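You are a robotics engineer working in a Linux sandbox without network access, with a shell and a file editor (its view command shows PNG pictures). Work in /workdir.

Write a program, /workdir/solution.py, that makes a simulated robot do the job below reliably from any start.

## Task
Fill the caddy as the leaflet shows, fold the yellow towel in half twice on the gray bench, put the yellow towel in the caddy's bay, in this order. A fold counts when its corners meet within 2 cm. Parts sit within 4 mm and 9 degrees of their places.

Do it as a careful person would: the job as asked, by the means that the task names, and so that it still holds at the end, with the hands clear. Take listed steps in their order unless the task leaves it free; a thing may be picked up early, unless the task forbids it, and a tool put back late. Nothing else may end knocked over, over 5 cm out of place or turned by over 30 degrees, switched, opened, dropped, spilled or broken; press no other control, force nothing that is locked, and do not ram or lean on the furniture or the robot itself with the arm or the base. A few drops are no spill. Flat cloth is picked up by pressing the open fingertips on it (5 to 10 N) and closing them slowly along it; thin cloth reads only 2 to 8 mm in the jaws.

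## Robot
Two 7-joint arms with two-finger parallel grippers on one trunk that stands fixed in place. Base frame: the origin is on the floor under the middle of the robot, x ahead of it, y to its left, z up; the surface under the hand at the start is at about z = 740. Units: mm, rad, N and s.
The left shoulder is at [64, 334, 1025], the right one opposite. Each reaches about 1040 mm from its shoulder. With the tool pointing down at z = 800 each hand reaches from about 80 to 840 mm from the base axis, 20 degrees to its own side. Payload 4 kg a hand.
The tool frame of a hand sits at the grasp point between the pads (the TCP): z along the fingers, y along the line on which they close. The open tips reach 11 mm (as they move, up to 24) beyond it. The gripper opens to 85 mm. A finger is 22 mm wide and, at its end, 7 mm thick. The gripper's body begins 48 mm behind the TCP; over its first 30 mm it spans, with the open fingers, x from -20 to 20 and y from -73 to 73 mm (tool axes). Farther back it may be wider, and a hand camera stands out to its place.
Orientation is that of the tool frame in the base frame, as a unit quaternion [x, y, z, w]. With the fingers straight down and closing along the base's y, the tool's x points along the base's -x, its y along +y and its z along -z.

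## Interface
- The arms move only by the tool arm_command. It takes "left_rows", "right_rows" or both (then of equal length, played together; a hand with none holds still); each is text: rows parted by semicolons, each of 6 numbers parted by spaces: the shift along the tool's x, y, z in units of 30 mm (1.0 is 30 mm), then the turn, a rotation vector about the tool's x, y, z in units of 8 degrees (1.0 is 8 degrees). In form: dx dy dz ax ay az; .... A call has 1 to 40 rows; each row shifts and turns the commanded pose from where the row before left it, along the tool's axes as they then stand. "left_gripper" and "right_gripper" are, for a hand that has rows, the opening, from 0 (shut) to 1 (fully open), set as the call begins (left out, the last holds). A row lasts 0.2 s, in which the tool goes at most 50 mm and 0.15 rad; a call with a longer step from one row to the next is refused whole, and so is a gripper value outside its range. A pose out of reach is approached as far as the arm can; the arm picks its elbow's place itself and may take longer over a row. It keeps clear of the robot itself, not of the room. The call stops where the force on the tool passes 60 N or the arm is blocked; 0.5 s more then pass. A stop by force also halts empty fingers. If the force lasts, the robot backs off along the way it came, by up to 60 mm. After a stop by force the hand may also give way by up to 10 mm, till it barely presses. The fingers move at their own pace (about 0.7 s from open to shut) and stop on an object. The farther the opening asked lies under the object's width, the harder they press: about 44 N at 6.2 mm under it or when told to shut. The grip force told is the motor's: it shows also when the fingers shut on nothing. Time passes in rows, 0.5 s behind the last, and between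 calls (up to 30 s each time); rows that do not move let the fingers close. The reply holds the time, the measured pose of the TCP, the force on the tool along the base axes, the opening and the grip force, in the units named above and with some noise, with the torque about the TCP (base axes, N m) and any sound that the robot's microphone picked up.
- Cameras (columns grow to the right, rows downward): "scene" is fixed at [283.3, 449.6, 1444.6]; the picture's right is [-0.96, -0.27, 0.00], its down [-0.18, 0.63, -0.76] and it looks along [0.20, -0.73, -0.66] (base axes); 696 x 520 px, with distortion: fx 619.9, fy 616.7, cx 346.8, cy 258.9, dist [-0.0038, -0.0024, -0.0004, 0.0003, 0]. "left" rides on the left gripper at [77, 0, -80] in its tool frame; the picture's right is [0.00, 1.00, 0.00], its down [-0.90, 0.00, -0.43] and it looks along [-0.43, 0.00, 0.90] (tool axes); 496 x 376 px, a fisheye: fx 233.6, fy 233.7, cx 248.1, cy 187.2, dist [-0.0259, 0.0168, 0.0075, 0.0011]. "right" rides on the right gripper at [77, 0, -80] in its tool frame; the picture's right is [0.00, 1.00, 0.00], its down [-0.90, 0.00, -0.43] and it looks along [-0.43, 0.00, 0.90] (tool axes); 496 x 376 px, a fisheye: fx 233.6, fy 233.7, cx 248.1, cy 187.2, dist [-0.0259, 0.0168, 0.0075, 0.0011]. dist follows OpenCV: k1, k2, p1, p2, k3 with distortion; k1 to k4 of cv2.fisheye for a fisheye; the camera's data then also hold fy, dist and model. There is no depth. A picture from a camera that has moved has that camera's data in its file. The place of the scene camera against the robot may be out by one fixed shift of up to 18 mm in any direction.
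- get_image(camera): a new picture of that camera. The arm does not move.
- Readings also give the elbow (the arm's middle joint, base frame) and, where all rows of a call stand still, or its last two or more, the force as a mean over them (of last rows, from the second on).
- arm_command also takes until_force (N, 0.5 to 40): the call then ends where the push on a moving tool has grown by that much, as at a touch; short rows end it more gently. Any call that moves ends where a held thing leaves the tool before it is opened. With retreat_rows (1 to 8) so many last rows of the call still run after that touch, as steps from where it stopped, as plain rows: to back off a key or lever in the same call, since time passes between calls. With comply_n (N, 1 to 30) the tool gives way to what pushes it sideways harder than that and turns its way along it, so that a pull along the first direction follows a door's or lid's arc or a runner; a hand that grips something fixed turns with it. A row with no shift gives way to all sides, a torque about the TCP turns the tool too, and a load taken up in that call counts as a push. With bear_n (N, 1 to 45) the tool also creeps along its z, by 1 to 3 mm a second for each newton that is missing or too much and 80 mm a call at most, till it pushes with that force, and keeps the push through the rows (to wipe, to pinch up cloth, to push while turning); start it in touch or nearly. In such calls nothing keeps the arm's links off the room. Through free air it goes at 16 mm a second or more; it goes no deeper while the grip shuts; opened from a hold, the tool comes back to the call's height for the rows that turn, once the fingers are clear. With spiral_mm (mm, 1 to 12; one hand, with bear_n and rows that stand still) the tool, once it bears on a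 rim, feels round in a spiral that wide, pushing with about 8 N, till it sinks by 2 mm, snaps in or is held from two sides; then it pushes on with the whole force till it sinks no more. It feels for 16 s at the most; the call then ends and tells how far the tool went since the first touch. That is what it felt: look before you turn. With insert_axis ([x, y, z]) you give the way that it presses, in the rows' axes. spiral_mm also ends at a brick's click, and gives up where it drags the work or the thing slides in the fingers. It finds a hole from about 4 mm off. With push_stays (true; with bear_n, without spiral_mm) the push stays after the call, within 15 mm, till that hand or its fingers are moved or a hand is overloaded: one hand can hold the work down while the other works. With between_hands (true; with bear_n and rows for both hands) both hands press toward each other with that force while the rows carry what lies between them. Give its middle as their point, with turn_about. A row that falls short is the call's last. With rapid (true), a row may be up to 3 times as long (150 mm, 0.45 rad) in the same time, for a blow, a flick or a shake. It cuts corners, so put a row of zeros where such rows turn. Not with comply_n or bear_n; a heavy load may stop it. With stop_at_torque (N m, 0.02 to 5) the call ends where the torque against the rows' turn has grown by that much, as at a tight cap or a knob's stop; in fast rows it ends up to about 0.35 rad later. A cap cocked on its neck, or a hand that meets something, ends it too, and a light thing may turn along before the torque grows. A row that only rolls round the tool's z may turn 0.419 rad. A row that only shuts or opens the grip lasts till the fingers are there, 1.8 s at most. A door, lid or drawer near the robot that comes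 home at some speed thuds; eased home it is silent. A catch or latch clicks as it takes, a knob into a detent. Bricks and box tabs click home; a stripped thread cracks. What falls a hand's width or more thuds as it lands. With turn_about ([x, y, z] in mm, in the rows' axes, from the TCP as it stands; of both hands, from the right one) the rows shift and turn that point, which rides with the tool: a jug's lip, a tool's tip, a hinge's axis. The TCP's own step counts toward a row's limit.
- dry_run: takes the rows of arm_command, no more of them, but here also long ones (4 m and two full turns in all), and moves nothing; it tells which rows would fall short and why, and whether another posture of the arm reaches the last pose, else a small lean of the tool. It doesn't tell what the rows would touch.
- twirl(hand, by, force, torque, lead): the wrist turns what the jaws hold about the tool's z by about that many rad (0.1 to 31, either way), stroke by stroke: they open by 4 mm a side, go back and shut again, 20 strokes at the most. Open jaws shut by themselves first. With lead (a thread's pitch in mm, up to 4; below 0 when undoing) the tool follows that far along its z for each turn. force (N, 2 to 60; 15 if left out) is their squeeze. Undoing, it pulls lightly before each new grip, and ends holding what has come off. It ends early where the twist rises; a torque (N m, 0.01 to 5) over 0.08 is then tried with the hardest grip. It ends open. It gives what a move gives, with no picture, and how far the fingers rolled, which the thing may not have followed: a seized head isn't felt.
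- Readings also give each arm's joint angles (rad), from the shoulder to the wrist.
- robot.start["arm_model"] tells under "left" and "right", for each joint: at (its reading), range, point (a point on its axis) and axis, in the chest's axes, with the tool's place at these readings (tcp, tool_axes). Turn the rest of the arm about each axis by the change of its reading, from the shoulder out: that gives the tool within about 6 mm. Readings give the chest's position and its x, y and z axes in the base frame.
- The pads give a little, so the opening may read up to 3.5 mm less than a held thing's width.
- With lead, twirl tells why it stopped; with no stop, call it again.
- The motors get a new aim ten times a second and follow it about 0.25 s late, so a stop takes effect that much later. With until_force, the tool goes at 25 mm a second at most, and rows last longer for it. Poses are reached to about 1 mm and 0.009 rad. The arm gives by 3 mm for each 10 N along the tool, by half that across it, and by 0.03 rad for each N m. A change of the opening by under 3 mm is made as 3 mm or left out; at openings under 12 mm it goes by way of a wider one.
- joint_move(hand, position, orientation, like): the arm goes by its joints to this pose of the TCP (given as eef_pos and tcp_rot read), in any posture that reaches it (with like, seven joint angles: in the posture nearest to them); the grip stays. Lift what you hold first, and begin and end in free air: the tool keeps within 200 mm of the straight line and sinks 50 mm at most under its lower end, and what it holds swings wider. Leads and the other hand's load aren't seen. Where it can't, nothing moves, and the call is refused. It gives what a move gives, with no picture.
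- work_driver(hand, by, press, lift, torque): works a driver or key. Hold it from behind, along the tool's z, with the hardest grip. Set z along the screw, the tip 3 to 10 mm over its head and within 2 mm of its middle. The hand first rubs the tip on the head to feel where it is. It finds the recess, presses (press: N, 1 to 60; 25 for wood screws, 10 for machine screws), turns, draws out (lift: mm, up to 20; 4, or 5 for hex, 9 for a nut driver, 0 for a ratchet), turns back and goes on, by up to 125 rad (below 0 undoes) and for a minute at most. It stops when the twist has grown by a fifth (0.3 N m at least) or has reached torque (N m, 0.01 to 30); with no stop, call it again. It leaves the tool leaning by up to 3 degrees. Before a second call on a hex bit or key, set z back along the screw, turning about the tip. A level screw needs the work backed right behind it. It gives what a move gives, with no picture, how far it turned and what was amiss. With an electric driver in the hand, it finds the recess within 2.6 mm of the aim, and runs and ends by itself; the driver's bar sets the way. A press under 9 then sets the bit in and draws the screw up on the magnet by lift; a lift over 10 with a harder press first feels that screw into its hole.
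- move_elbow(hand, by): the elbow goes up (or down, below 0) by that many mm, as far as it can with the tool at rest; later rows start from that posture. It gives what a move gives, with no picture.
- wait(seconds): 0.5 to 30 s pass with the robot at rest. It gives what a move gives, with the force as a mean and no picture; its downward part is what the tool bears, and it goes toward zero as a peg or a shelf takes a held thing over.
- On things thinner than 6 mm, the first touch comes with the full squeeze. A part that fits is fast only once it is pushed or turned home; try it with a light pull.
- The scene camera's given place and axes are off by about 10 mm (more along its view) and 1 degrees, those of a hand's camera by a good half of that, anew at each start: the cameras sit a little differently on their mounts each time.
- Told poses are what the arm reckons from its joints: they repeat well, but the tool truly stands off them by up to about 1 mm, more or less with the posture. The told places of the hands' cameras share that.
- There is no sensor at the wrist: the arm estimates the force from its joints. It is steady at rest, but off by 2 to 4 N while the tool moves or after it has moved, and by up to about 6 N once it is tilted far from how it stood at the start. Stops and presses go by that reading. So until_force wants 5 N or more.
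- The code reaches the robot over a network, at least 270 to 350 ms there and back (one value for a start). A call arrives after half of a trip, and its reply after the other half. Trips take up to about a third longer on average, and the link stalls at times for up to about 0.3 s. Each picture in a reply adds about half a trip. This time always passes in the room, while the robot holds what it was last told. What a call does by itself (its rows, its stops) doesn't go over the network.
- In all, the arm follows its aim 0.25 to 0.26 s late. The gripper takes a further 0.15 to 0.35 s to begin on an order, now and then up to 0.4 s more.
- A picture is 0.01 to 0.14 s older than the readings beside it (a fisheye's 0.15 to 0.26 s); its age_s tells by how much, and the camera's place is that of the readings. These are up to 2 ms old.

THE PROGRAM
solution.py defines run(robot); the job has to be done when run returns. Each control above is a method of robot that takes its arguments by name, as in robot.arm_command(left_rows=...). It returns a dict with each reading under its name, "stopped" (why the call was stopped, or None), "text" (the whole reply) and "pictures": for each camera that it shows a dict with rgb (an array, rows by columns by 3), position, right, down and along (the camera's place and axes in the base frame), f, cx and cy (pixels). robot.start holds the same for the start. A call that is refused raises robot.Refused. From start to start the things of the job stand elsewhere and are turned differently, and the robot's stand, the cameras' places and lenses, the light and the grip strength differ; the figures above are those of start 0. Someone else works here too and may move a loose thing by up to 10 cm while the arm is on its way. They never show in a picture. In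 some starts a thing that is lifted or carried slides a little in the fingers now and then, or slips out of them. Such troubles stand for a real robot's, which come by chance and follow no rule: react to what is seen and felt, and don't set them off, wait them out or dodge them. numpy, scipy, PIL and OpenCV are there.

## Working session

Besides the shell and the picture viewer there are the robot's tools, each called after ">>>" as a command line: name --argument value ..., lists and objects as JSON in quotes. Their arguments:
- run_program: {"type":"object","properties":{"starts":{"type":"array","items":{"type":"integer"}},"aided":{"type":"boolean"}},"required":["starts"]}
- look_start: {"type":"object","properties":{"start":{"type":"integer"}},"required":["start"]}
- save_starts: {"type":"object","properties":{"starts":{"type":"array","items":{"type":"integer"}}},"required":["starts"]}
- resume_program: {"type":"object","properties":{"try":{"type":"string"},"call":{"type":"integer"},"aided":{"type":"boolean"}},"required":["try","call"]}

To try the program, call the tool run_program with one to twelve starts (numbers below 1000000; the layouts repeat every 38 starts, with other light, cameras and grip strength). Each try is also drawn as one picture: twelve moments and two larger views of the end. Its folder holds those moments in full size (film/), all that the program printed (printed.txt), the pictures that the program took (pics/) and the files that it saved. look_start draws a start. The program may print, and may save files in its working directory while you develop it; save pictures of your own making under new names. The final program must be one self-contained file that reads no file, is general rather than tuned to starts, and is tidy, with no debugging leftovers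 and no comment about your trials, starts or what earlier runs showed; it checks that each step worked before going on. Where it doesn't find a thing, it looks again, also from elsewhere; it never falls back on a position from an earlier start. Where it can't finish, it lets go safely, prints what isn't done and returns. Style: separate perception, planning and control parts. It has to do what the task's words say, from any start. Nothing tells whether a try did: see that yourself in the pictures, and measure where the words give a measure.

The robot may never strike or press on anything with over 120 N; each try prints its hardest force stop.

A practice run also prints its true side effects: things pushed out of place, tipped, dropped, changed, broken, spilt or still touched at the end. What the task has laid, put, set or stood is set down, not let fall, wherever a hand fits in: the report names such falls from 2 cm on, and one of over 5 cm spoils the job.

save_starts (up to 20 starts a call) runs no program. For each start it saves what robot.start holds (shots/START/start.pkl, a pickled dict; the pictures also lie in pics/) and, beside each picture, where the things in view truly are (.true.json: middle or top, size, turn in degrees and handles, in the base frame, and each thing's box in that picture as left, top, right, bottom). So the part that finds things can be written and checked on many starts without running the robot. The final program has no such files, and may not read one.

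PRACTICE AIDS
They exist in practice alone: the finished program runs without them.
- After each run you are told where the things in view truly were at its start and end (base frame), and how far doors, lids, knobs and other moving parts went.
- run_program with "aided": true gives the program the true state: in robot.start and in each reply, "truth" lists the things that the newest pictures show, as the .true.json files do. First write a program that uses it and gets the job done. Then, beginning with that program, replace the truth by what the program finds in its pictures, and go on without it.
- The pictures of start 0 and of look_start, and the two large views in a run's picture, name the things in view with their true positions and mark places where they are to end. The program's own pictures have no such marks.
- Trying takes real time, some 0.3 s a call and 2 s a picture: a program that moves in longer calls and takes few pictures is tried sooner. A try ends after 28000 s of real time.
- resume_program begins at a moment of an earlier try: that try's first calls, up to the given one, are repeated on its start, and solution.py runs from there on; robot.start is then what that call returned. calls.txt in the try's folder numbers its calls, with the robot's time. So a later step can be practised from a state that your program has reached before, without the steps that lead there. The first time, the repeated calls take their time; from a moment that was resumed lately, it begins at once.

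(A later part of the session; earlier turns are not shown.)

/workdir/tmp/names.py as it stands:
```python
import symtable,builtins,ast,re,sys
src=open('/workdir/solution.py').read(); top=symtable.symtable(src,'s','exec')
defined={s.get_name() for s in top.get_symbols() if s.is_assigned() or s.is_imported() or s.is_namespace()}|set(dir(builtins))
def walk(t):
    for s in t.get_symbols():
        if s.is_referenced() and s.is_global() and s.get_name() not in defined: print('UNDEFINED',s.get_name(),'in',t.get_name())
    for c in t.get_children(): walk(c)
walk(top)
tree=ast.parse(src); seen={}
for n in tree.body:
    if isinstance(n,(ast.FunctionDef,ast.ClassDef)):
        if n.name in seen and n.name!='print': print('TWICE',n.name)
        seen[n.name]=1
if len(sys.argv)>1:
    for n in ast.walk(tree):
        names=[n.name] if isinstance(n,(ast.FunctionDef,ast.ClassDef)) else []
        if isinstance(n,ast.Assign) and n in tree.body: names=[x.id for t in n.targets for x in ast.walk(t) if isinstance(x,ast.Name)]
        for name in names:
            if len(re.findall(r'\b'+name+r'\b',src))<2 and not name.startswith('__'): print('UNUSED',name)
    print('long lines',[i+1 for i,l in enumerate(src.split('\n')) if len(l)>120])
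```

```bash
cd /workdir && wc -l src/* && cat build.sh && ls exp tries 2>/dev/null | head -100
```

```text
    11 src/00_head.py
   110 src/10_geom.py
   152 src/15_models.py
   179 src/20_view.py
   235 src/22_furniture.py
   293 src/24_parts.py
   190 src/26_scene.py
   164 src/28_towel.py
   106 src/30_kin.py
    98 src/32_room.py
   195 src/34_grips.py
   205 src/36_cloth.py
   158 src/40_arm.py
   124 src/42_survey.py
   181 src/44_pack.py
   315 src/46_fold.py
    33 src/50_job.py
    39 src/90_dev.py
  2788 total
#!/bin/bash
# build.sh [experiment...]: concatenate the sources into solution.py
cd /workdir
if [ -n "$1" ]; then cat $(ls src/[0-8]*.py) src/90_dev.py $(for e in "$@"; do echo exp/$e.py; done) > solution.py; else cat $(ls src/[0-8]*.py) > solution.py; fi
python3 -m py_compile solution.py && wc -l solution.py
python3 tmp/names.py
exp:
_fh.py
_par.py
_th.py
_tw.py
data1.py
fill.py
full.py
lab1.py
prof.py
steps.py
t1.py
t10.py
t11.py
t2.py
t3.py
t4.py
t5.py
t6.py
t7.py
t8.py
t9.py
tr.py
tw.py
```

```bash
cd /workdir && cat src/46_fold*
```

```text
# ============================================================================
# Control: folding the towel and stowing it
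# ============================================================================

class Folder:
    """Opens the towel out, folds it and lays it in the bay; each step is chosen from a new look at it."""

    def __init__(self, rig, scene):
        self.rig, self.scene = rig, scene
        self.arms = self.left, self.right = rig.left, rig.right
        self.place = scene.caddy.apply(vec(40, 230, 0))  # where the towel is expected
        self.folds = 0
        self.openings = 0  # how often it has been opened out
        self.layings = 0   # how often it has been laid anew since then

    @property
    def site(self):
        return Site(self.scene)

    def fold_and_stow(self):
        troubles = 0
        for _ in range(40):
            try:
                if troubles > 1:
                    troubles = 0
                    self.fetch()
                elif self.advance():
                    return
                troubles = 0
            except (Trouble, self.rig.robot.Refused) as trouble:
                print(f"towel: {trouble}")
                troubles += 1
                self.let_go()
        raise Trouble("the towel could not be folded and laid in the bay")

    def advance(self):
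        """Look at the towel and take the step that it calls for; True once it lies folded in the bay."""
        self.rest(self.left)
        if self.folds == 2:
            watch_caddy(self.right, self.scene)
        outline = self.look(self.place, (400, 330, 270)[self.folds], (3, 5, 10)[self.folds])
        panel = outline.panel(10)
        hem = best_hem(panel, {arm.side: arm.reach for arm in self.arms})
        if self.folds == 2 and lies_in_bay(outline, self.scene.caddy):
            return True
        while self.folds and not self.is_neat(panel, self.folds):
            self.folds -= 1
        if caddy_gaps(outline.border, self.scene.caddy).min() < 0:
            self.fetch()
        elif self.folds == 2:
            self.stow(panel)
        elif self.folds == 1:
            self.fold_strip(panel)
        elif self.is_neat(panel, 0):
            self.fold_sheet(panel)
        elif outline.area > 0.56 * np.prod(TOWEL) and hem.flaw < 70 and self.layings < 5:
            self.lay_anew(hem)
        else:
            self.open_out(outline)
        return False

    def is_neat(self, panel, folds):
        return misfit(panel, folds) < 1 + 0.1 * max(self.openings - 2, 0)

    def clear_caddy(self):
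        """Take the towel away if it lies on the caddy or close by it."""
        if caddy_gaps(self.look(self.place, 380, 15).border, self.scene.caddy).min() < 20:
            self.fetch()

    # ---- the steps

    def fetch(self):
        """Take the towel from wherever it lies and draw it out on the site."""
        arm, site = self.right, self.site
        self.rest(self.left)
        self.folds = 0
        outline = self.look(self.place, 380, 15)
        self.lift_heap(arm, outline, heap_tip(outline, self.scene))
        self.lay({arm: Hold(facing=70)}, trailing(site.at(75, 220), site.at(330, 60)), 40)
        self.place = site.at(200, 140)

    def open_out(self, outline):
        """Get two opposite corners in hand, then two neighbouring ones, and lay the towel flat by these."""
        site = self.site
        self.place, self.layings = site.at(200, 170), 0
        self.openings += 1
        holds = self.pair(min(self.take_opposite_corners(outline) + 60, 372) / 2, -90)
        self.convey(holds, [Station(site.at(100, 170, 310))] + laying(Station(site.at(290, 200, 12)), 200)[5:])
        self.release([self.right], 40)
        triangle = self.look(site.at(130, 200), 270, 3, whole=False)
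        edge, half = pair_pinch(self.fingertips(self.left), triangle.farthest_along(165))
        self.pinch({self.right: Hold(14 - half, 90)}, edge.moved(9, lean=2), 28)
        self.lay_flat(self.pair(half - 7), edge, 1)

    def take_opposite_corners(self, outline):
        """Hang the towel from one hand and catch its lowest corner with the other, by turns; tells the last length."""
        tip, top = heap_tip(outline, self.scene), self.site.overhead
        holder = self.left if tip[1] > self.site.at(0, 170)[1] else self.right
        self.rest(self.rig.other(holder))
        self.lift_heap(holder, outline, tip)
        length = self.catch_lowest(self.rig.other(holder))
        for _ in range(2):
            holder = self.hand_over(holder, length)
            length = self.catch_lowest(self.rig.other(holder))
            if length > 0.63 * np.hypot(*TOWEL):
                middle = top - length / 2 * UP
                self.convey({arm: level_hold(arm.side, length / 2 - 10) for arm in self.arms},
                            wheeling(middle, at_height(middle, 1120), (90 * SIDES[holder.side], 0)), 40)
                return length
        raise Trouble("no two opposite corners were found")

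    def lift_heap(self, arm, outline, tip):
        station, hold = tip_pinch(outline, tip, 22, 20)
        self.pinch({arm: hold}, station, 40)
        self.convey({arm: Hold()}, [Station(station.point + 380 * UP)], 40)

    def catch_lowest(self, arm):
        """Grip the lowest tip of the towel that hangs from the other hand; tells how far below that hand it was."""
        holder, hold, top = self.rig.other(arm), level_hold(arm.side), self.site.overhead
        ahead, aside = heading(hold.facing + 180), heading(hold.facing + 90)
        for turn, depth in ((0, 21), (-25, 36), (18, 36)):
            self.convey({holder: level_hold(holder.side)}, [Station(top, turn * SIDES[holder.side])], 40, 4)
            views = []
            for offset in (85, -85, 0):
                station = Station(top - 170 * ahead + offset * aside - 255 * UP)
                arm.go(hold.pose(arm.reach, station), Relief(self.scene), FULL_OPENING)
                views.append(arm.look())
            tip = hanging_tip(views, top, 19)
            if tip is None or tip[2] > top[2] - 200:
                continue
            before, there = (hold.pose(arm.reach, Station(tip + reach * ahead)) for reach in (-65, depth))
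            arm.move(before, there, step=30)
            arm.set_opening(0)
            self.squeeze([arm])
            if self.has_cloth(arm):
                return distance(top, arm.pose.apply(FINGERTIPS))
            arm.move(before, opening=FULL_OPENING)
        raise Trouble("its lowest corner could not be caught")

    def hand_over(self, holder, length):
        """Bring the lower hand to the top, and let the towel hang from it alone; tells that hand."""
        sign, top, half = SIDES[holder.side], self.site.overhead, min(length / 2 - 10, 150)
        self.convey({arm: level_hold(arm.side, half) for arm in self.arms},
                    wheeling(top - length / 2 * UP, top + rot_x(-58 * sign) @ vec(0, sign * half, 0),
                             (90 * sign, -58 * sign)), 40)
        holder.set_opening(FULL_OPENING)
        holder.move(holder.aim.backed(55), settle=0)
        return self.rig.other(holder)

    def pair(self, half, right_facing=90):
        return {self.left: Hold(half, 90), self.right: Hold(-half, right_facing)}

    def lay_anew(self, hem):
        """Take a spread towel by the ends of a side, hang it and lay it flat."""
        holds = {arm: hem.holds[arm.side] for arm in self.arms}
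        self.layings += 1
        self.pinch(holds, hem.station, 28)
        self.lay_flat(holds, hem.station, hem.way)

    def lay_flat(self, holds, start, way):
        """Hang the towel by the ends of a hem and lay it in the near right corner of the site, going ahead or back."""
        self.convey(holds, turning(start, Station(self.site.at(100, 170, 330)), 0.3), 35, 0)
        half = self.tauten()
        holds = {arm: replace(hold, aside=SIDES[arm.side] * half) for arm, hold in holds.items()}
        length = TOWEL[int(2 * half + 24 > np.mean(TOWEL))] - 24
        self.place = self.site.at(35 + length / 2, 22 + half)
        self.put_down(holds, length, way)

    def put_down(self, holds, length, way):
        last = Station(self.place + vec(way * length / 2, 0, 12))
        self.lay(holds, laying(last, length, way), 28)

    def tauten(self):
        """Draw the hands apart until the cloth between them is taut; tells half their distance."""
        room = max(TOWEL) - 12 - distance(*map(self.fingertips, self.arms))
        self.rig.move({arm: [arm.aim.shifted(SIDES[arm.side] * room / 2 * heading(90))] for arm in self.arms},
                      2, until_force=6)
        return distance(*map(self.fingertips, self.arms)) / 2 - 2

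    def fold_sheet(self, panel):
        """Lift the towel by the middles of two sides, so that it hangs double, and lay it along the site."""
        start, half = pair_pinch(*panel.flanks)
        holds = {self.left: Hold(half - 13, 90), self.right: Hold(13 - half, 90)}
        self.pinch(holds, start, 50)
        self.lay_doubled(holds, start, Station(self.site.at(228, 68, 12), -62, -30), panel.lengths.mean() / 2 - 19)

    def fold_strip(self, panel):
        """Do the same with the halved towel, whose crease lies on the right."""
        start, half = pair_pinch(*panel.flanks)
        holds = {self.left: Hold(half - 16, 90), self.right: Hold(9 - half, -90, -8)}
        self.pinch(holds, start.moved(-3), 70, 10)
        self.lay_doubled(holds, start, Station(self.site.at(205, 115, 12), 0, -30), panel.lengths.mean() / 2 - 30)

    def stow(self, panel):
        """Pinch all layers at the last crease and draw the towel into the bay."""
        holds, half = {self.right: Hold(0, 90)}, panel.lengths.mean() / 2
        start = Station(panel.middle, panel.direction).moved(half + 4 - FULL_OPENING / 2)
        self.pinch(holds, start, FULL_OPENING, 10, -40)
        self.place = self.scene.caddy.apply(BAY_MIDDLE)
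        self.convey(holds, stowing(start.moved(-40), self.scene.caddy, half - 62), 13)
        self.release([self.right], FULL_OPENING)

    # ---- looking and handling

    def look(self, point, height, thickness, whole=True):
        """The towel's outline, seen from over a point and, if need be, from elsewhere too."""
        arm, views = self.right, []
        elsewhere = [self.site.at(200, 200), self.scene.caddy.p, self.site.at(100, 0), self.site.at(300, 100)]
        for _ in range(6):
            arm.go(overlook(arm.reach, at_height(point, BENCH_Z + height)), Relief(self.scene), FULL_OPENING)
            views.append(arm.look())
            outline = find_towel(views, self.scene, thickness)
            if outline is None and elsewhere:
                point, height = elsewhere.pop(0), 400
            elif outline is not None and whole and len(outline.cut) and len(views) < 4:
                point = (outline.cut.mean(axis=0) + outline.middle) / 2
            elif outline is not None:
                self.place = outline.middle
                return outline
        raise Trouble("the towel was not found")

    def rest(self, arm):
        pose = rest_pose(arm.reach, self.site, arm.side)
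        if not arm.is_at(pose):
            arm.go(pose, Relief(self.scene))

    @staticmethod
    def fingertips(arm):
        return at_height(arm.pose.apply(FINGERTIPS), BENCH_Z)

    @staticmethod
    def has_cloth(arm):
        return 0.3 < arm.width < 16

    def pinch(self, holds, station, opening, force=7, sweep=0.0):
        """Pinch the cloth at a station; a hand that misses it tries again with its fingers wider apart."""
        for arm in sorted(holds, key=lambda arm: arm is self.left):
            arm.go(holds[arm].pose(arm.reach, station.moved(up=100), opening), Relief(self.scene), opening)
        for width in np.minimum(opening + vec(0, 16, 32), FULL_OPENING):
            self.gather({arm: hold.pose(arm.reach, station.moved(up=8), width, 0.05) for arm, hold in holds.items()},
                        width, force, sweep * heading(station.direction))
            holds = {arm: hold for arm, hold in holds.items() if not self.has_cloth(arm)}
            if not holds:
                return
        self.release([arm for arm in self.arms if arm in holds or self.has_cloth(arm)], opening)
        raise Trouble("the fingers did not catch it")

    def gather(self, poses, opening, force, sweep):
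        """Press the open fingertips on the cloth and close them along it, shifting by `sweep` meanwhile."""
        self.rig.move({arm: [pose.shifted(45 * UP)] for arm, pose in poses.items()}, 30, opening, 0)
        self.rig.move({arm: [pose] for arm, pose in poses.items()}, until_force=force + 3)
        self.rig.play({arm: [arm.aim] * 6 for arm in poses}, settle=0, bear_n=force)
        rows = round(opening / 4.4) if sweep.any() else 1
        self.rig.play({arm: between(arm.aim, arm.aim.shifted(sweep), rows) for arm in poses}, 0, bear_n=force)
        for arm in poses:
            if arm.width > (5.5, 5.5, 10)[self.folds]:
                self.unjam(arm)
        self.squeeze(list(poses))

    @staticmethod
    def unjam(arm):
        """Tip over a pleat that stands crosswise between the pads and holds them apart."""
        upright = arm.aim
        tipped = upright.turned(rot_vector(0.24 * upright.R[:, 0]), upright.apply(FINGERTIPS)).shifted(3 * UP)
        arm.move(tipped, opening=18)
        arm.set_opening(0)
        arm.move(upright, settle=0)

    def squeeze(self, arms):
        """Ease and shut the fingers again where the cloth has yielded and left them without force."""
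        for _ in range(2):
            slack = {arm: [arm.aim] for arm in arms if arm.grip_force < 10}
            for opening in (4.5, 0) if slack else ():
                self.rig.play(slack, opening, 0)

    def convey(self, holds, stations, step=28.0, settle=1):
        """Take held cloth through stations."""
        paths = {arm: [hold.pose(arm.reach, station) for station in stations] for arm, hold in holds.items()}
        stopped = self.rig.move(paths, step, settle=settle)
        if stopped or not all(arm.is_at(path[-1]) for arm, path in paths.items()):
            raise Trouble(f"the hands did not get it to its place: {stopped or 'out of reach'}")
        if not all(self.has_cloth(arm) for arm in holds):
            raise Trouble("it slipped from the fingers")

    def lay(self, holds, stations, opening):
        self.convey(holds, stations)
        self.release(list(holds), opening)

    def lay_doubled(self, holds, start, last, length):
        """Lift the cloth until it hangs double and so long, let it come to rest, and lay it up to the last station."""
        stations = laying(last, length, trail=25)
        self.folds, self.place = self.folds + 1, at_height(last.moved(-length / 2).point, BENCH_Z)
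        self.lay(holds, turning(start, stations[0], 0) + stations, 16)

    def release(self, arms, opening):
        """Open the fingers, draw them out of the cloth and rise."""
        self.rig.play({arm: [arm.aim] for arm in arms}, opening, 0)
        paths = {}
        for arm in arms:
            clear = arm.pose.backed(35).apply(FINGERTIPS)
            paths[arm] = [leaned(arm.reach, point, arm.pose.R, FINGERTIPS) for point in (clear, clear + 60 * UP)]
        self.rig.move(paths, 15, settle=0)

    def let_go(self):
        """Open the fingers and withdraw, after laying on the site whatever hangs from them."""
        holder = next(filter(self.has_cloth, self.arms), None)
        for arm in self.arms:
            if arm is not holder and not arm.is_at(rest_pose(arm.reach, self.site, arm.side)):
                self.release([arm], 60)
                self.rest(arm)
        if holder:
            self.place = self.site.at(170, 150)
            height = np.clip(holder.pose.p[2] - BENCH_Z, 150, 330)
            self.lay({holder: Hold(facing=45)}, [Station(self.site.at(110, 170, height)),
                                                 Station(self.site.at(260, 130, 25))], 60)
```

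```bash
cd /workdir && cat src/36_cloth.py src/28_towel.py
```

```text
# ============================================================================
# Planning: handling the towel
# ============================================================================

FINGERTIPS = vec(0, 0, fingertip_reach(0))
# After no, one and two folds: how much a side may be too long, a flank and an end too short, a side bent, a corner blunt.
TOLERANCES = ((9, 11, 22, 20, 30), (9, 14, 25, 14, 16), (12, 25, 25, 16, 18))
RUN_UP = 105.0  # hanging cloth first grazes the bench this far, so that its hem trails and does not tuck under


class Site:
    """The free part of the bench left of the caddy; places on it count from its near right corner."""

    def __init__(self, scene):
        front, _, _, left = scene.bench
        x, y = CADDY_HALF
        caddy = scene.caddy.apply(box_corners(-x, x, -y, y, 0, 0))[:, 1].max()
        self.corner = vec(max(front, 280), max(caddy + 45, min(-60, left - 490)), BENCH_Z)

    def at(self, ahead, aside, height=0.0):
        return self.corner + (ahead, aside, height)

    @property
    def overhead(self):
        """Where a hand holds the towel up so that it hangs clear of everything."""
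        return vec(520, self.corner[1] + 120, 1395)


@dataclass(frozen=True)
class Station:
    """A point on the way of held cloth, and the way it faces there."""
    point: np.ndarray
    direction: float = 0.0
    lean: float = 0.0  # how far the fingers lean that way
    bank: float = 0.0  # how steeply the line from the right hand to the left one rises

    def moved(self, ahead=0.0, up=0.0, lean=None):
        point = self.point + ahead * heading(self.direction) + up * UP
        return Station(point, self.direction, self.lean if lean is None else lean)


@dataclass(frozen=True)
class Hold:
    """How a hand stands to a station: how far to its left, with its camera on which side, and leaning toward that."""
    aside: float = 0.0
    facing: float = 0.0
    splay: float = 0.0

    def pose(self, reach, station, opening=0.0, slack=0.14):
        R = rot_z(station.direction) @ rot_y(-station.lean) @ hand_down(self.facing, self.splay)
        point = station.point + rot_z(station.direction) @ rot_x(station.bank) @ vec(0, self.aside, 0)
        return leaned(reach, point, R, fingertip_reach(opening) * UP, slack)


def leaned(reach, point, R, offset, slack=0.14):
    """A tool pose that has its point `offset` at a point, with axes R or tilted as little as the arm needs."""
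    angles = np.radians(np.arange(-60, 61, 3))
    tilts = np.array(list(itertools.product(angles, angles)))
    closing = unit(at_height(R[:, 1], 0))
    axes = Rotation.from_rotvec(tilts @ [np.cross(closing, UP), closing]).as_matrix() @ R
    places = point - axes @ offset
    lack = np.maximum(slack - reach.slack(*reach.joints(places, axes)), 0)
    best = (np.hypot(tilts[:, 0], 1.4 * tilts[:, 1]) + 20 * lack).argmin()
    return Pose(places[best], axes[best])


def overlook(reach, camera):
    """A pose of the right hand from which its camera looks down from a place."""
    return leaned(reach, camera, hand_down(80, 10), CAMERA_AT, 0.2)


def rest_pose(reach, site, side):
    """Where a hand waits while the other works on the site."""
    station = Station(site.at(120, 500, 250), 60) if side == "left" else Station(site.at(100, -230, 300), -20)
    return Hold().pose(reach, station)


def level_hold(side, half=0.0):
    """The hold of a hand that reaches in from its own side with level fingers, its camera underneath."""
    return Hold(SIDES[side] * half, 105 * SIDES[side], -85)


def tip_pinch(outline, tip, inset, facing):
    """The station and hold that pinch a tip of the cloth, with the camera about on the side `facing`."""
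    inward = outline.inward(tip)
    return Station(tip + inset * heading(inward), inward), Hold(facing=90 if wrap(facing - inward) > 0 else -90)


def pair_pinch(left, right):
    """The station between two points, facing across the line through them, and half their distance."""
    return Station((left + right) / 2, wrap(bearing(left - right) - 90)), distance(left, right) / 2


@dataclass
class Hem:
    """A side of a spread towel: how little it looks like a true edge, how to take it, and which way it points."""
    flaw: float
    station: Station
    holds: dict
    way: int  # 1 if it points ahead of the station, -1 if back


def hems(panel):
    """Its near, right and far sides. The last was held when it was laid, and is often a crease."""
    for a, b, inward, doubt in ((1, 2, 1, 0), (2, 3, 1, 3), (3, 0, -1, 20)):
        edge, half = pair_pinch(*panel.tips[[a, b][::inward]])
        flaw = np.abs(np.subtract(TOWEL, 2 * half + 3)).min() + panel.strays[a] + panel.blunts[[a, b]].sum() / 3 + doubt
        facing = -90 if edge.direction > 30 else 90
        holds = {side: Hold(sign * (half - 12), facing) for side, sign in SIDES.items()}
        yield Hem(flaw, edge.moved(9 * inward, lean=2 * inward), holds, -inward)


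def best_hem(panel, reaches):
    """The soundest side that both hands can take with their fingers well upright."""
    def cost(hem):
        poses = [hem.holds[side].pose(reach, hem.station) for side, reach in reaches.items()]
        return hem.flaw + 1.5 * max(180 - tilt_of(pose) for pose in poses)

    return min(hems(panel), key=cost)


def caddy_gaps(points, caddy):
    """How far points lie outside the caddy; below 0 inside it."""
    local = np.abs(caddy.local(points)[:, :2]) - CADDY_HALF
    return np.where(local.max(axis=1) > 0, np.linalg.norm(np.maximum(local, 0), axis=1), local.max(axis=1))


def lies_in_bay(outline, caddy):
    x, y, _ = caddy.local(outline.border).T
    inside = x.min() > INSERT_END - 8 and x.max() < CADDY_HALF[0] + 2 and np.abs(y).max() < CADDY_HALF[1] + 2
    return inside and 0.19 < outline.area / np.prod(TOWEL) < 0.3


def heap_tip(outline, scene):
    """A point that sticks out of a heap, away from the caddy's walls and the bench's edge, and toward the right arm."""
    room = np.minimum(np.abs(caddy_gaps(outline.border, scene.caddy)), outline.border[:, 0] - scene.bench[0] + 35)
    out = outline.border - outline.middle
    score = np.linalg.norm(out, axis=1) + 0.3 * out @ heading(200) + 4 * np.minimum(room, 50)
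    return outline.border[score.argmax()]


def trailing(start, end):
    """Stations that hang cloth from one hand over a point, then draw it out along the bench toward another."""
    direction = bearing(end - start)
    last = Station(end, direction).moved(up=15)
    return [Station(start, direction).moved(up=450), last.moved(-25, 10), last]


def wheeling(start, end, banks):
    """Stations that wheel two hands round each other, while their middle goes from one point to another."""
    count = int(abs(banks[1] - banks[0]) / 20) + 2
    return [Station(point, bank=bank) for point, bank in zip(np.linspace(start, end, count), np.linspace(*banks, count))][1:]


def laying(last, length, way=1, trail=0.0):
    """Stations that lay hanging cloth of a length flat on the bench, drawing it ahead or back to the last one.

    It first hangs still for a moment, from fingers that lean by `trail` against the way they go.
    """
    lean = -way * trail
    first = last.moved(-way * (length + RUN_UP), length, lean)
    return [*[first.moved(up=20)] * 6, first, last.moved(-way * length, length - 38, lean),
            last.moved(-way * length / 2, length / 2 - 25, (lean + last.lean) / 2), last.moved(-way * 25, 3), last]


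def turning(start, end, early):
    """Stations that lift cloth at one station and turn it on its way to another; the share `early` while it rises."""
    turn = wrap(end.direction - start.direction)
    shares = np.linspace(early, 1, int(abs(turn) / 30) + 2)[:-1]
    first = at_height(start.point, end.point[2])
    return [start.moved(up=40, lean=0),
            *(Station(first + (end.point - first) * s, start.direction + turn * s) for s in shares), end]


def stowing(start, caddy, lead):
    """Stations that turn the folded towel on the bench and draw it over the caddy's left wall into the bay.

    The fingers hold it `lead` ahead of its middle.
    """
    def in_caddy(x, y, z, direction):
        return Station(caddy.apply(vec(x, y, z)), caddy.yaw + direction)

    entry = in_caddy(25, 225, 12, -72)
    turn = wrap(entry.direction - start.direction)
    first, last = (station.moved(-lead - 30).point for station in (start, entry))
    swing = [Station(at_height(first + (last - first) * s, entry.point[2]), start.direction + turn * s ** 1.5)
             .moved(lead + 30) for s in np.linspace(0, 1, 6)]
    x = BAY_MIDDLE[0]
    return swing + [in_caddy(x - 20, 195, 50, -76), in_caddy(x, 125, 55, -86), in_caddy(x, 60, 50, -90),
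                    in_caddy(x, 30, 35, -90), in_caddy(x, -lead, 16, -90)]


def misfit(panel, folds):
    """How far a panel is from the towel folded so many times, either way round; up to 1 it is neat.

    A side that is too long shows layers that do not meet; one that is a little short may only be puffed up.
    """
    longer, shorter, narrower, stray, blunt = TOLERANCES[folds]
    misfits = []
    for length, width in np.divide((TOWEL, TOWEL[::-1]), FOLDED[folds]):
        excess = np.r_[panel.lengths - length, panel.widths - width]
        misfits.append(max(excess.max() / longer, -excess[:2].min() / shorter, -excess[2:].min() / narrower))
    return max(min(misfits), panel.strays.max() / stray, panel.blunts.max() / blunt)


# ============================================================================
# Perception: the towel
# ============================================================================

class Outline:
    """The towel's border as seen from above, as points round it."""

    def __init__(self, border, cut):
        self.border = border
        self.cut = cut  # the points at which it runs out of sight
        moments = cv2.moments(np.float32(border[:, :2]))
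        self.area = moments["m00"]
        self.middle = vec(moments["m10"] / self.area, moments["m01"] / self.area, BENCH_Z)

    def farthest_from(self, point):
        return self.border[np.linalg.norm(self.border - point, axis=1).argmax()]

    def farthest_along(self, direction):
        return self.border[(self.border @ heading(direction)).argmax()]

    def inward(self, point):
        """The direction into the cloth from a point on the border."""
        index = np.linalg.norm(self.border - point, axis=1).argmin()
        around = np.roll(self.border, 25 - index, axis=0)[:51]
        chord = around[-12:].mean(axis=0) - around[:12].mean(axis=0)
        return bearing(chord) + 90

    def side(self, frame, half):
        """The straight line, as a point and its outward normal, along the side at x = half[0] of a frame."""
        x, y, _ = frame.local(self.border).T
        on_side = (x > 0) & (np.abs(y) < half[1] - 16)
        slope, offset = least_squares(lambda line: np.polyval(line, y[on_side]) - x[on_side], [0, half[0]],
                                      loss="soft_l1").x
        return frame.apply(vec(offset, 0, 0)), frame.R @ unit(vec(1, -slope, 0))

    def panel(self, direction):
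        """The four-sided figure that fits the border, facing about in a direction."""
        centre, size, turn = cv2.minAreaRect(np.float32(self.border[:, :2]))
        first = round(wrap(direction - turn) / 90)
        sides = [self.side(Pose([*centre, BENCH_Z], rot_z(turn + 90 * k)), np.roll(size, k) / 2)
                 for k in range(first, first + 4)]
        corners = [np.linalg.solve([n, m, UP], [n @ p, m @ q, BENCH_Z])
                   for (p, n), (q, m) in zip(sides, sides[1:] + sides[:1])]
        beyond = np.array([(self.border - p) @ n for p, n in sides[1:] + sides[:1]])
        strays = np.where(beyond == beyond.max(axis=0), np.abs(beyond), 0).max(axis=1)
        tips = self.border[np.linalg.norm(self.border - np.array(corners)[:, None], axis=2).argmin(axis=1)]
        return Panel(np.array(corners), tips, strays)


@dataclass
class Panel:
    """Cloth that lies as a rectangle, more or less."""
    corners: np.ndarray  # far left, near left, near right, far right
    tips: np.ndarray     # the points of the border that are nearest to them
    strays: np.ndarray   # how far the border leaves the side that follows each corner

    @property
    def blunts(self):
        """How far the cloth falls short of each corner."""
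        return np.linalg.norm(self.tips - self.corners, axis=1)

    @property
    def middle(self):
        return self.corners.mean(axis=0)

    @property
    def flanks(self):
        """The middles of its left and right sides."""
        return self.corners[:2].mean(axis=0), self.corners[2:].mean(axis=0)

    @property
    def direction(self):
        return bearing(self.corners[0] - self.corners[1] + self.corners[3] - self.corners[2])

    @property
    def lengths(self):
        """The lengths of its left and right sides."""
        return vec(distance(*self.corners[:2]), distance(*self.corners[2:]))

    @property
    def widths(self):
        """The lengths of its far and near sides."""
        return vec(distance(*self.corners[::3]), distance(*self.corners[1:3]))


def is_yellow(view, depth):
    """Mask of the pixels that are at least so deep a yellow."""
    red, blue, _ = cv2.split(view.tone)
    return (blue < -depth) & (red > -0.16) & (red < 0.44)


def is_towel(view, scene):
    """1 on the pixels that show the towel, 0 on those where glare may have bleached it, -1 on the others."""
    _, green, blue = cv2.split(cv2.GaussianBlur(view.rgb, (0, 0), 0.7))
    bench = (view.fit("bench") > 3) & (view.clear > 0)
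    tint = green - blue - (np.median((green - blue)[bench]) if bench.any() else 25)
    sure = is_yellow(view, 0.22) | (is_yellow(view, 0) & (green > 215) & (tint > 19))
    others = scene.lookalikes(view, "bamboo") | view.cover(scene.part_shapes(), 3)
    return np.select([others, sure, (green > 232) & (tint > -6)], [-1, 1, 0], -1)


def largest_contour(mask):
    """The cells (column, row) round the largest patch of a mask."""
    contours = cv2.findContours(mask, cv2.RETR_EXTERNAL, cv2.CHAIN_APPROX_NONE)[0]
    return max(contours, key=cv2.contourArea, default=np.zeros((1, 1, 2), np.int32))[:, 0]


def snapped(contour, yellowness):
    """The cells (column, row) of a contour, each moved across it to where the yellow begins."""
    along = unit(np.roll(contour, -4, axis=0) - np.roll(contour, 4, axis=0))
    inward, offsets = along[:, ::-1] * (1, -1), np.arange(-3, 3.1, 0.5)
    profiles = sample(yellowness, contour[:, None] + inward[:, None] * offsets[:, None])
    slope = np.gradient(cv2.GaussianBlur(profiles, (5, 5), 1.2), axis=1)
    return contour + inward * peak_offsets(slope, offsets, slope.argmax(axis=1))[0][:, None]


def find_towel(views, scene, height):
    """The outline of the towel, taken to lie this high over the bench, or None."""
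    x0, _, y0, y1 = scene.bench
    grid, level = Grid(x0 - 5, x0 + 620, y0 + 350, y1 + 5, 1.5), BENCH_Z + height
    votes = grid.blend(views, [is_towel(view, scene) for view in views], level)
    green, blue = (grid.blend(views, [view.rgb[..., k] for view in views], level) for k in (1, 2))
    seeds = np.int32(np.select([votes > 0.5, votes < -0.5], [2, 1], 0))
    edges = cv2.GaussianBlur(cv2.merge([green, blue, 2 * (green - blue)]), (0, 0), 1)
    cloth = np.uint8(cv2.watershed(np.uint8(np.clip(edges, 0, 255)), seeds) == 2)
    cloth = cv2.morphologyEx(cv2.morphologyEx(cloth, cv2.MORPH_OPEN, disc(1)), cv2.MORPH_CLOSE, disc(3))
    contour = largest_contour(cloth | (cv2.morphologyEx(cloth, cv2.MORPH_CLOSE, disc(30)) & (green > 228)))
    if cv2.contourArea(contour) * grid.step ** 2 < 4000:
        return None
    cells = snapped(contour, green - blue)
    border = np.c_[grid.origin + grid.step * cells[:, ::-1], np.full(len(cells), BENCH_Z)]
    unseen = np.uint8(grid.blend(views, [1.0] * len(views), level) < 0.5)
    return Outline(border, border[cv2.dilate(unseen, disc(3))[contour[:, 1], contour[:, 0]] > 0])


def silhouette(view):
    """Mask of the towel against the room; its thin tips may be only a little yellower than the wall."""
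    sure = np.uint8(is_yellow(view, 0.27))
    near, around = (cv2.dilate(sure, disc(radius)) > 0 for radius in (14, 30))
    wall = np.median(view.tone[around & ~near, 1]) if sure.any() else 0.0
    return cv2.dilate(np.uint8(near & is_yellow(view, np.clip(0.09 - wall, 0.08, 0.27))), disc(1)) > 0


def hanging_tip(views, top, bite):
    """The point `bite` over the lowest tip of the towel that hangs from a point, or None.

    The towel is what is left of the space there after each view has carved away what it shows empty.
    """
    points = top + np.moveaxis(np.mgrid[-128:129:4, -128:129:4, -440:-130:3], 0, -1)
    votes = 0
    for view in views:
        vote = np.float32(np.where(silhouette(view), 1, -3) * view.clear)
        votes = votes + view.sample(vote, points.reshape(len(points), -1, 3))
    labels, count = ndimage.label(votes.reshape(points.shape[:3]) > 1.5, np.ones((3, 3, 3)))
    if count == 0:
        return None
    towel = points[labels == 1 + np.bincount(labels.flat)[1:].argmax()]
    tip = towel[towel[:, 2].argmin()]
    for rise in np.linspace(0, bite, 4)[1:]:
        around = towel[(np.abs(towel[:, 2] - towel[:, 2].min() - rise) < 3) & (np.linalg.norm(towel - tip, axis=1) < 30)]
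        tip = around.mean(axis=0) if len(around) else tip
    return tip if len(towel) > 500 else None
```

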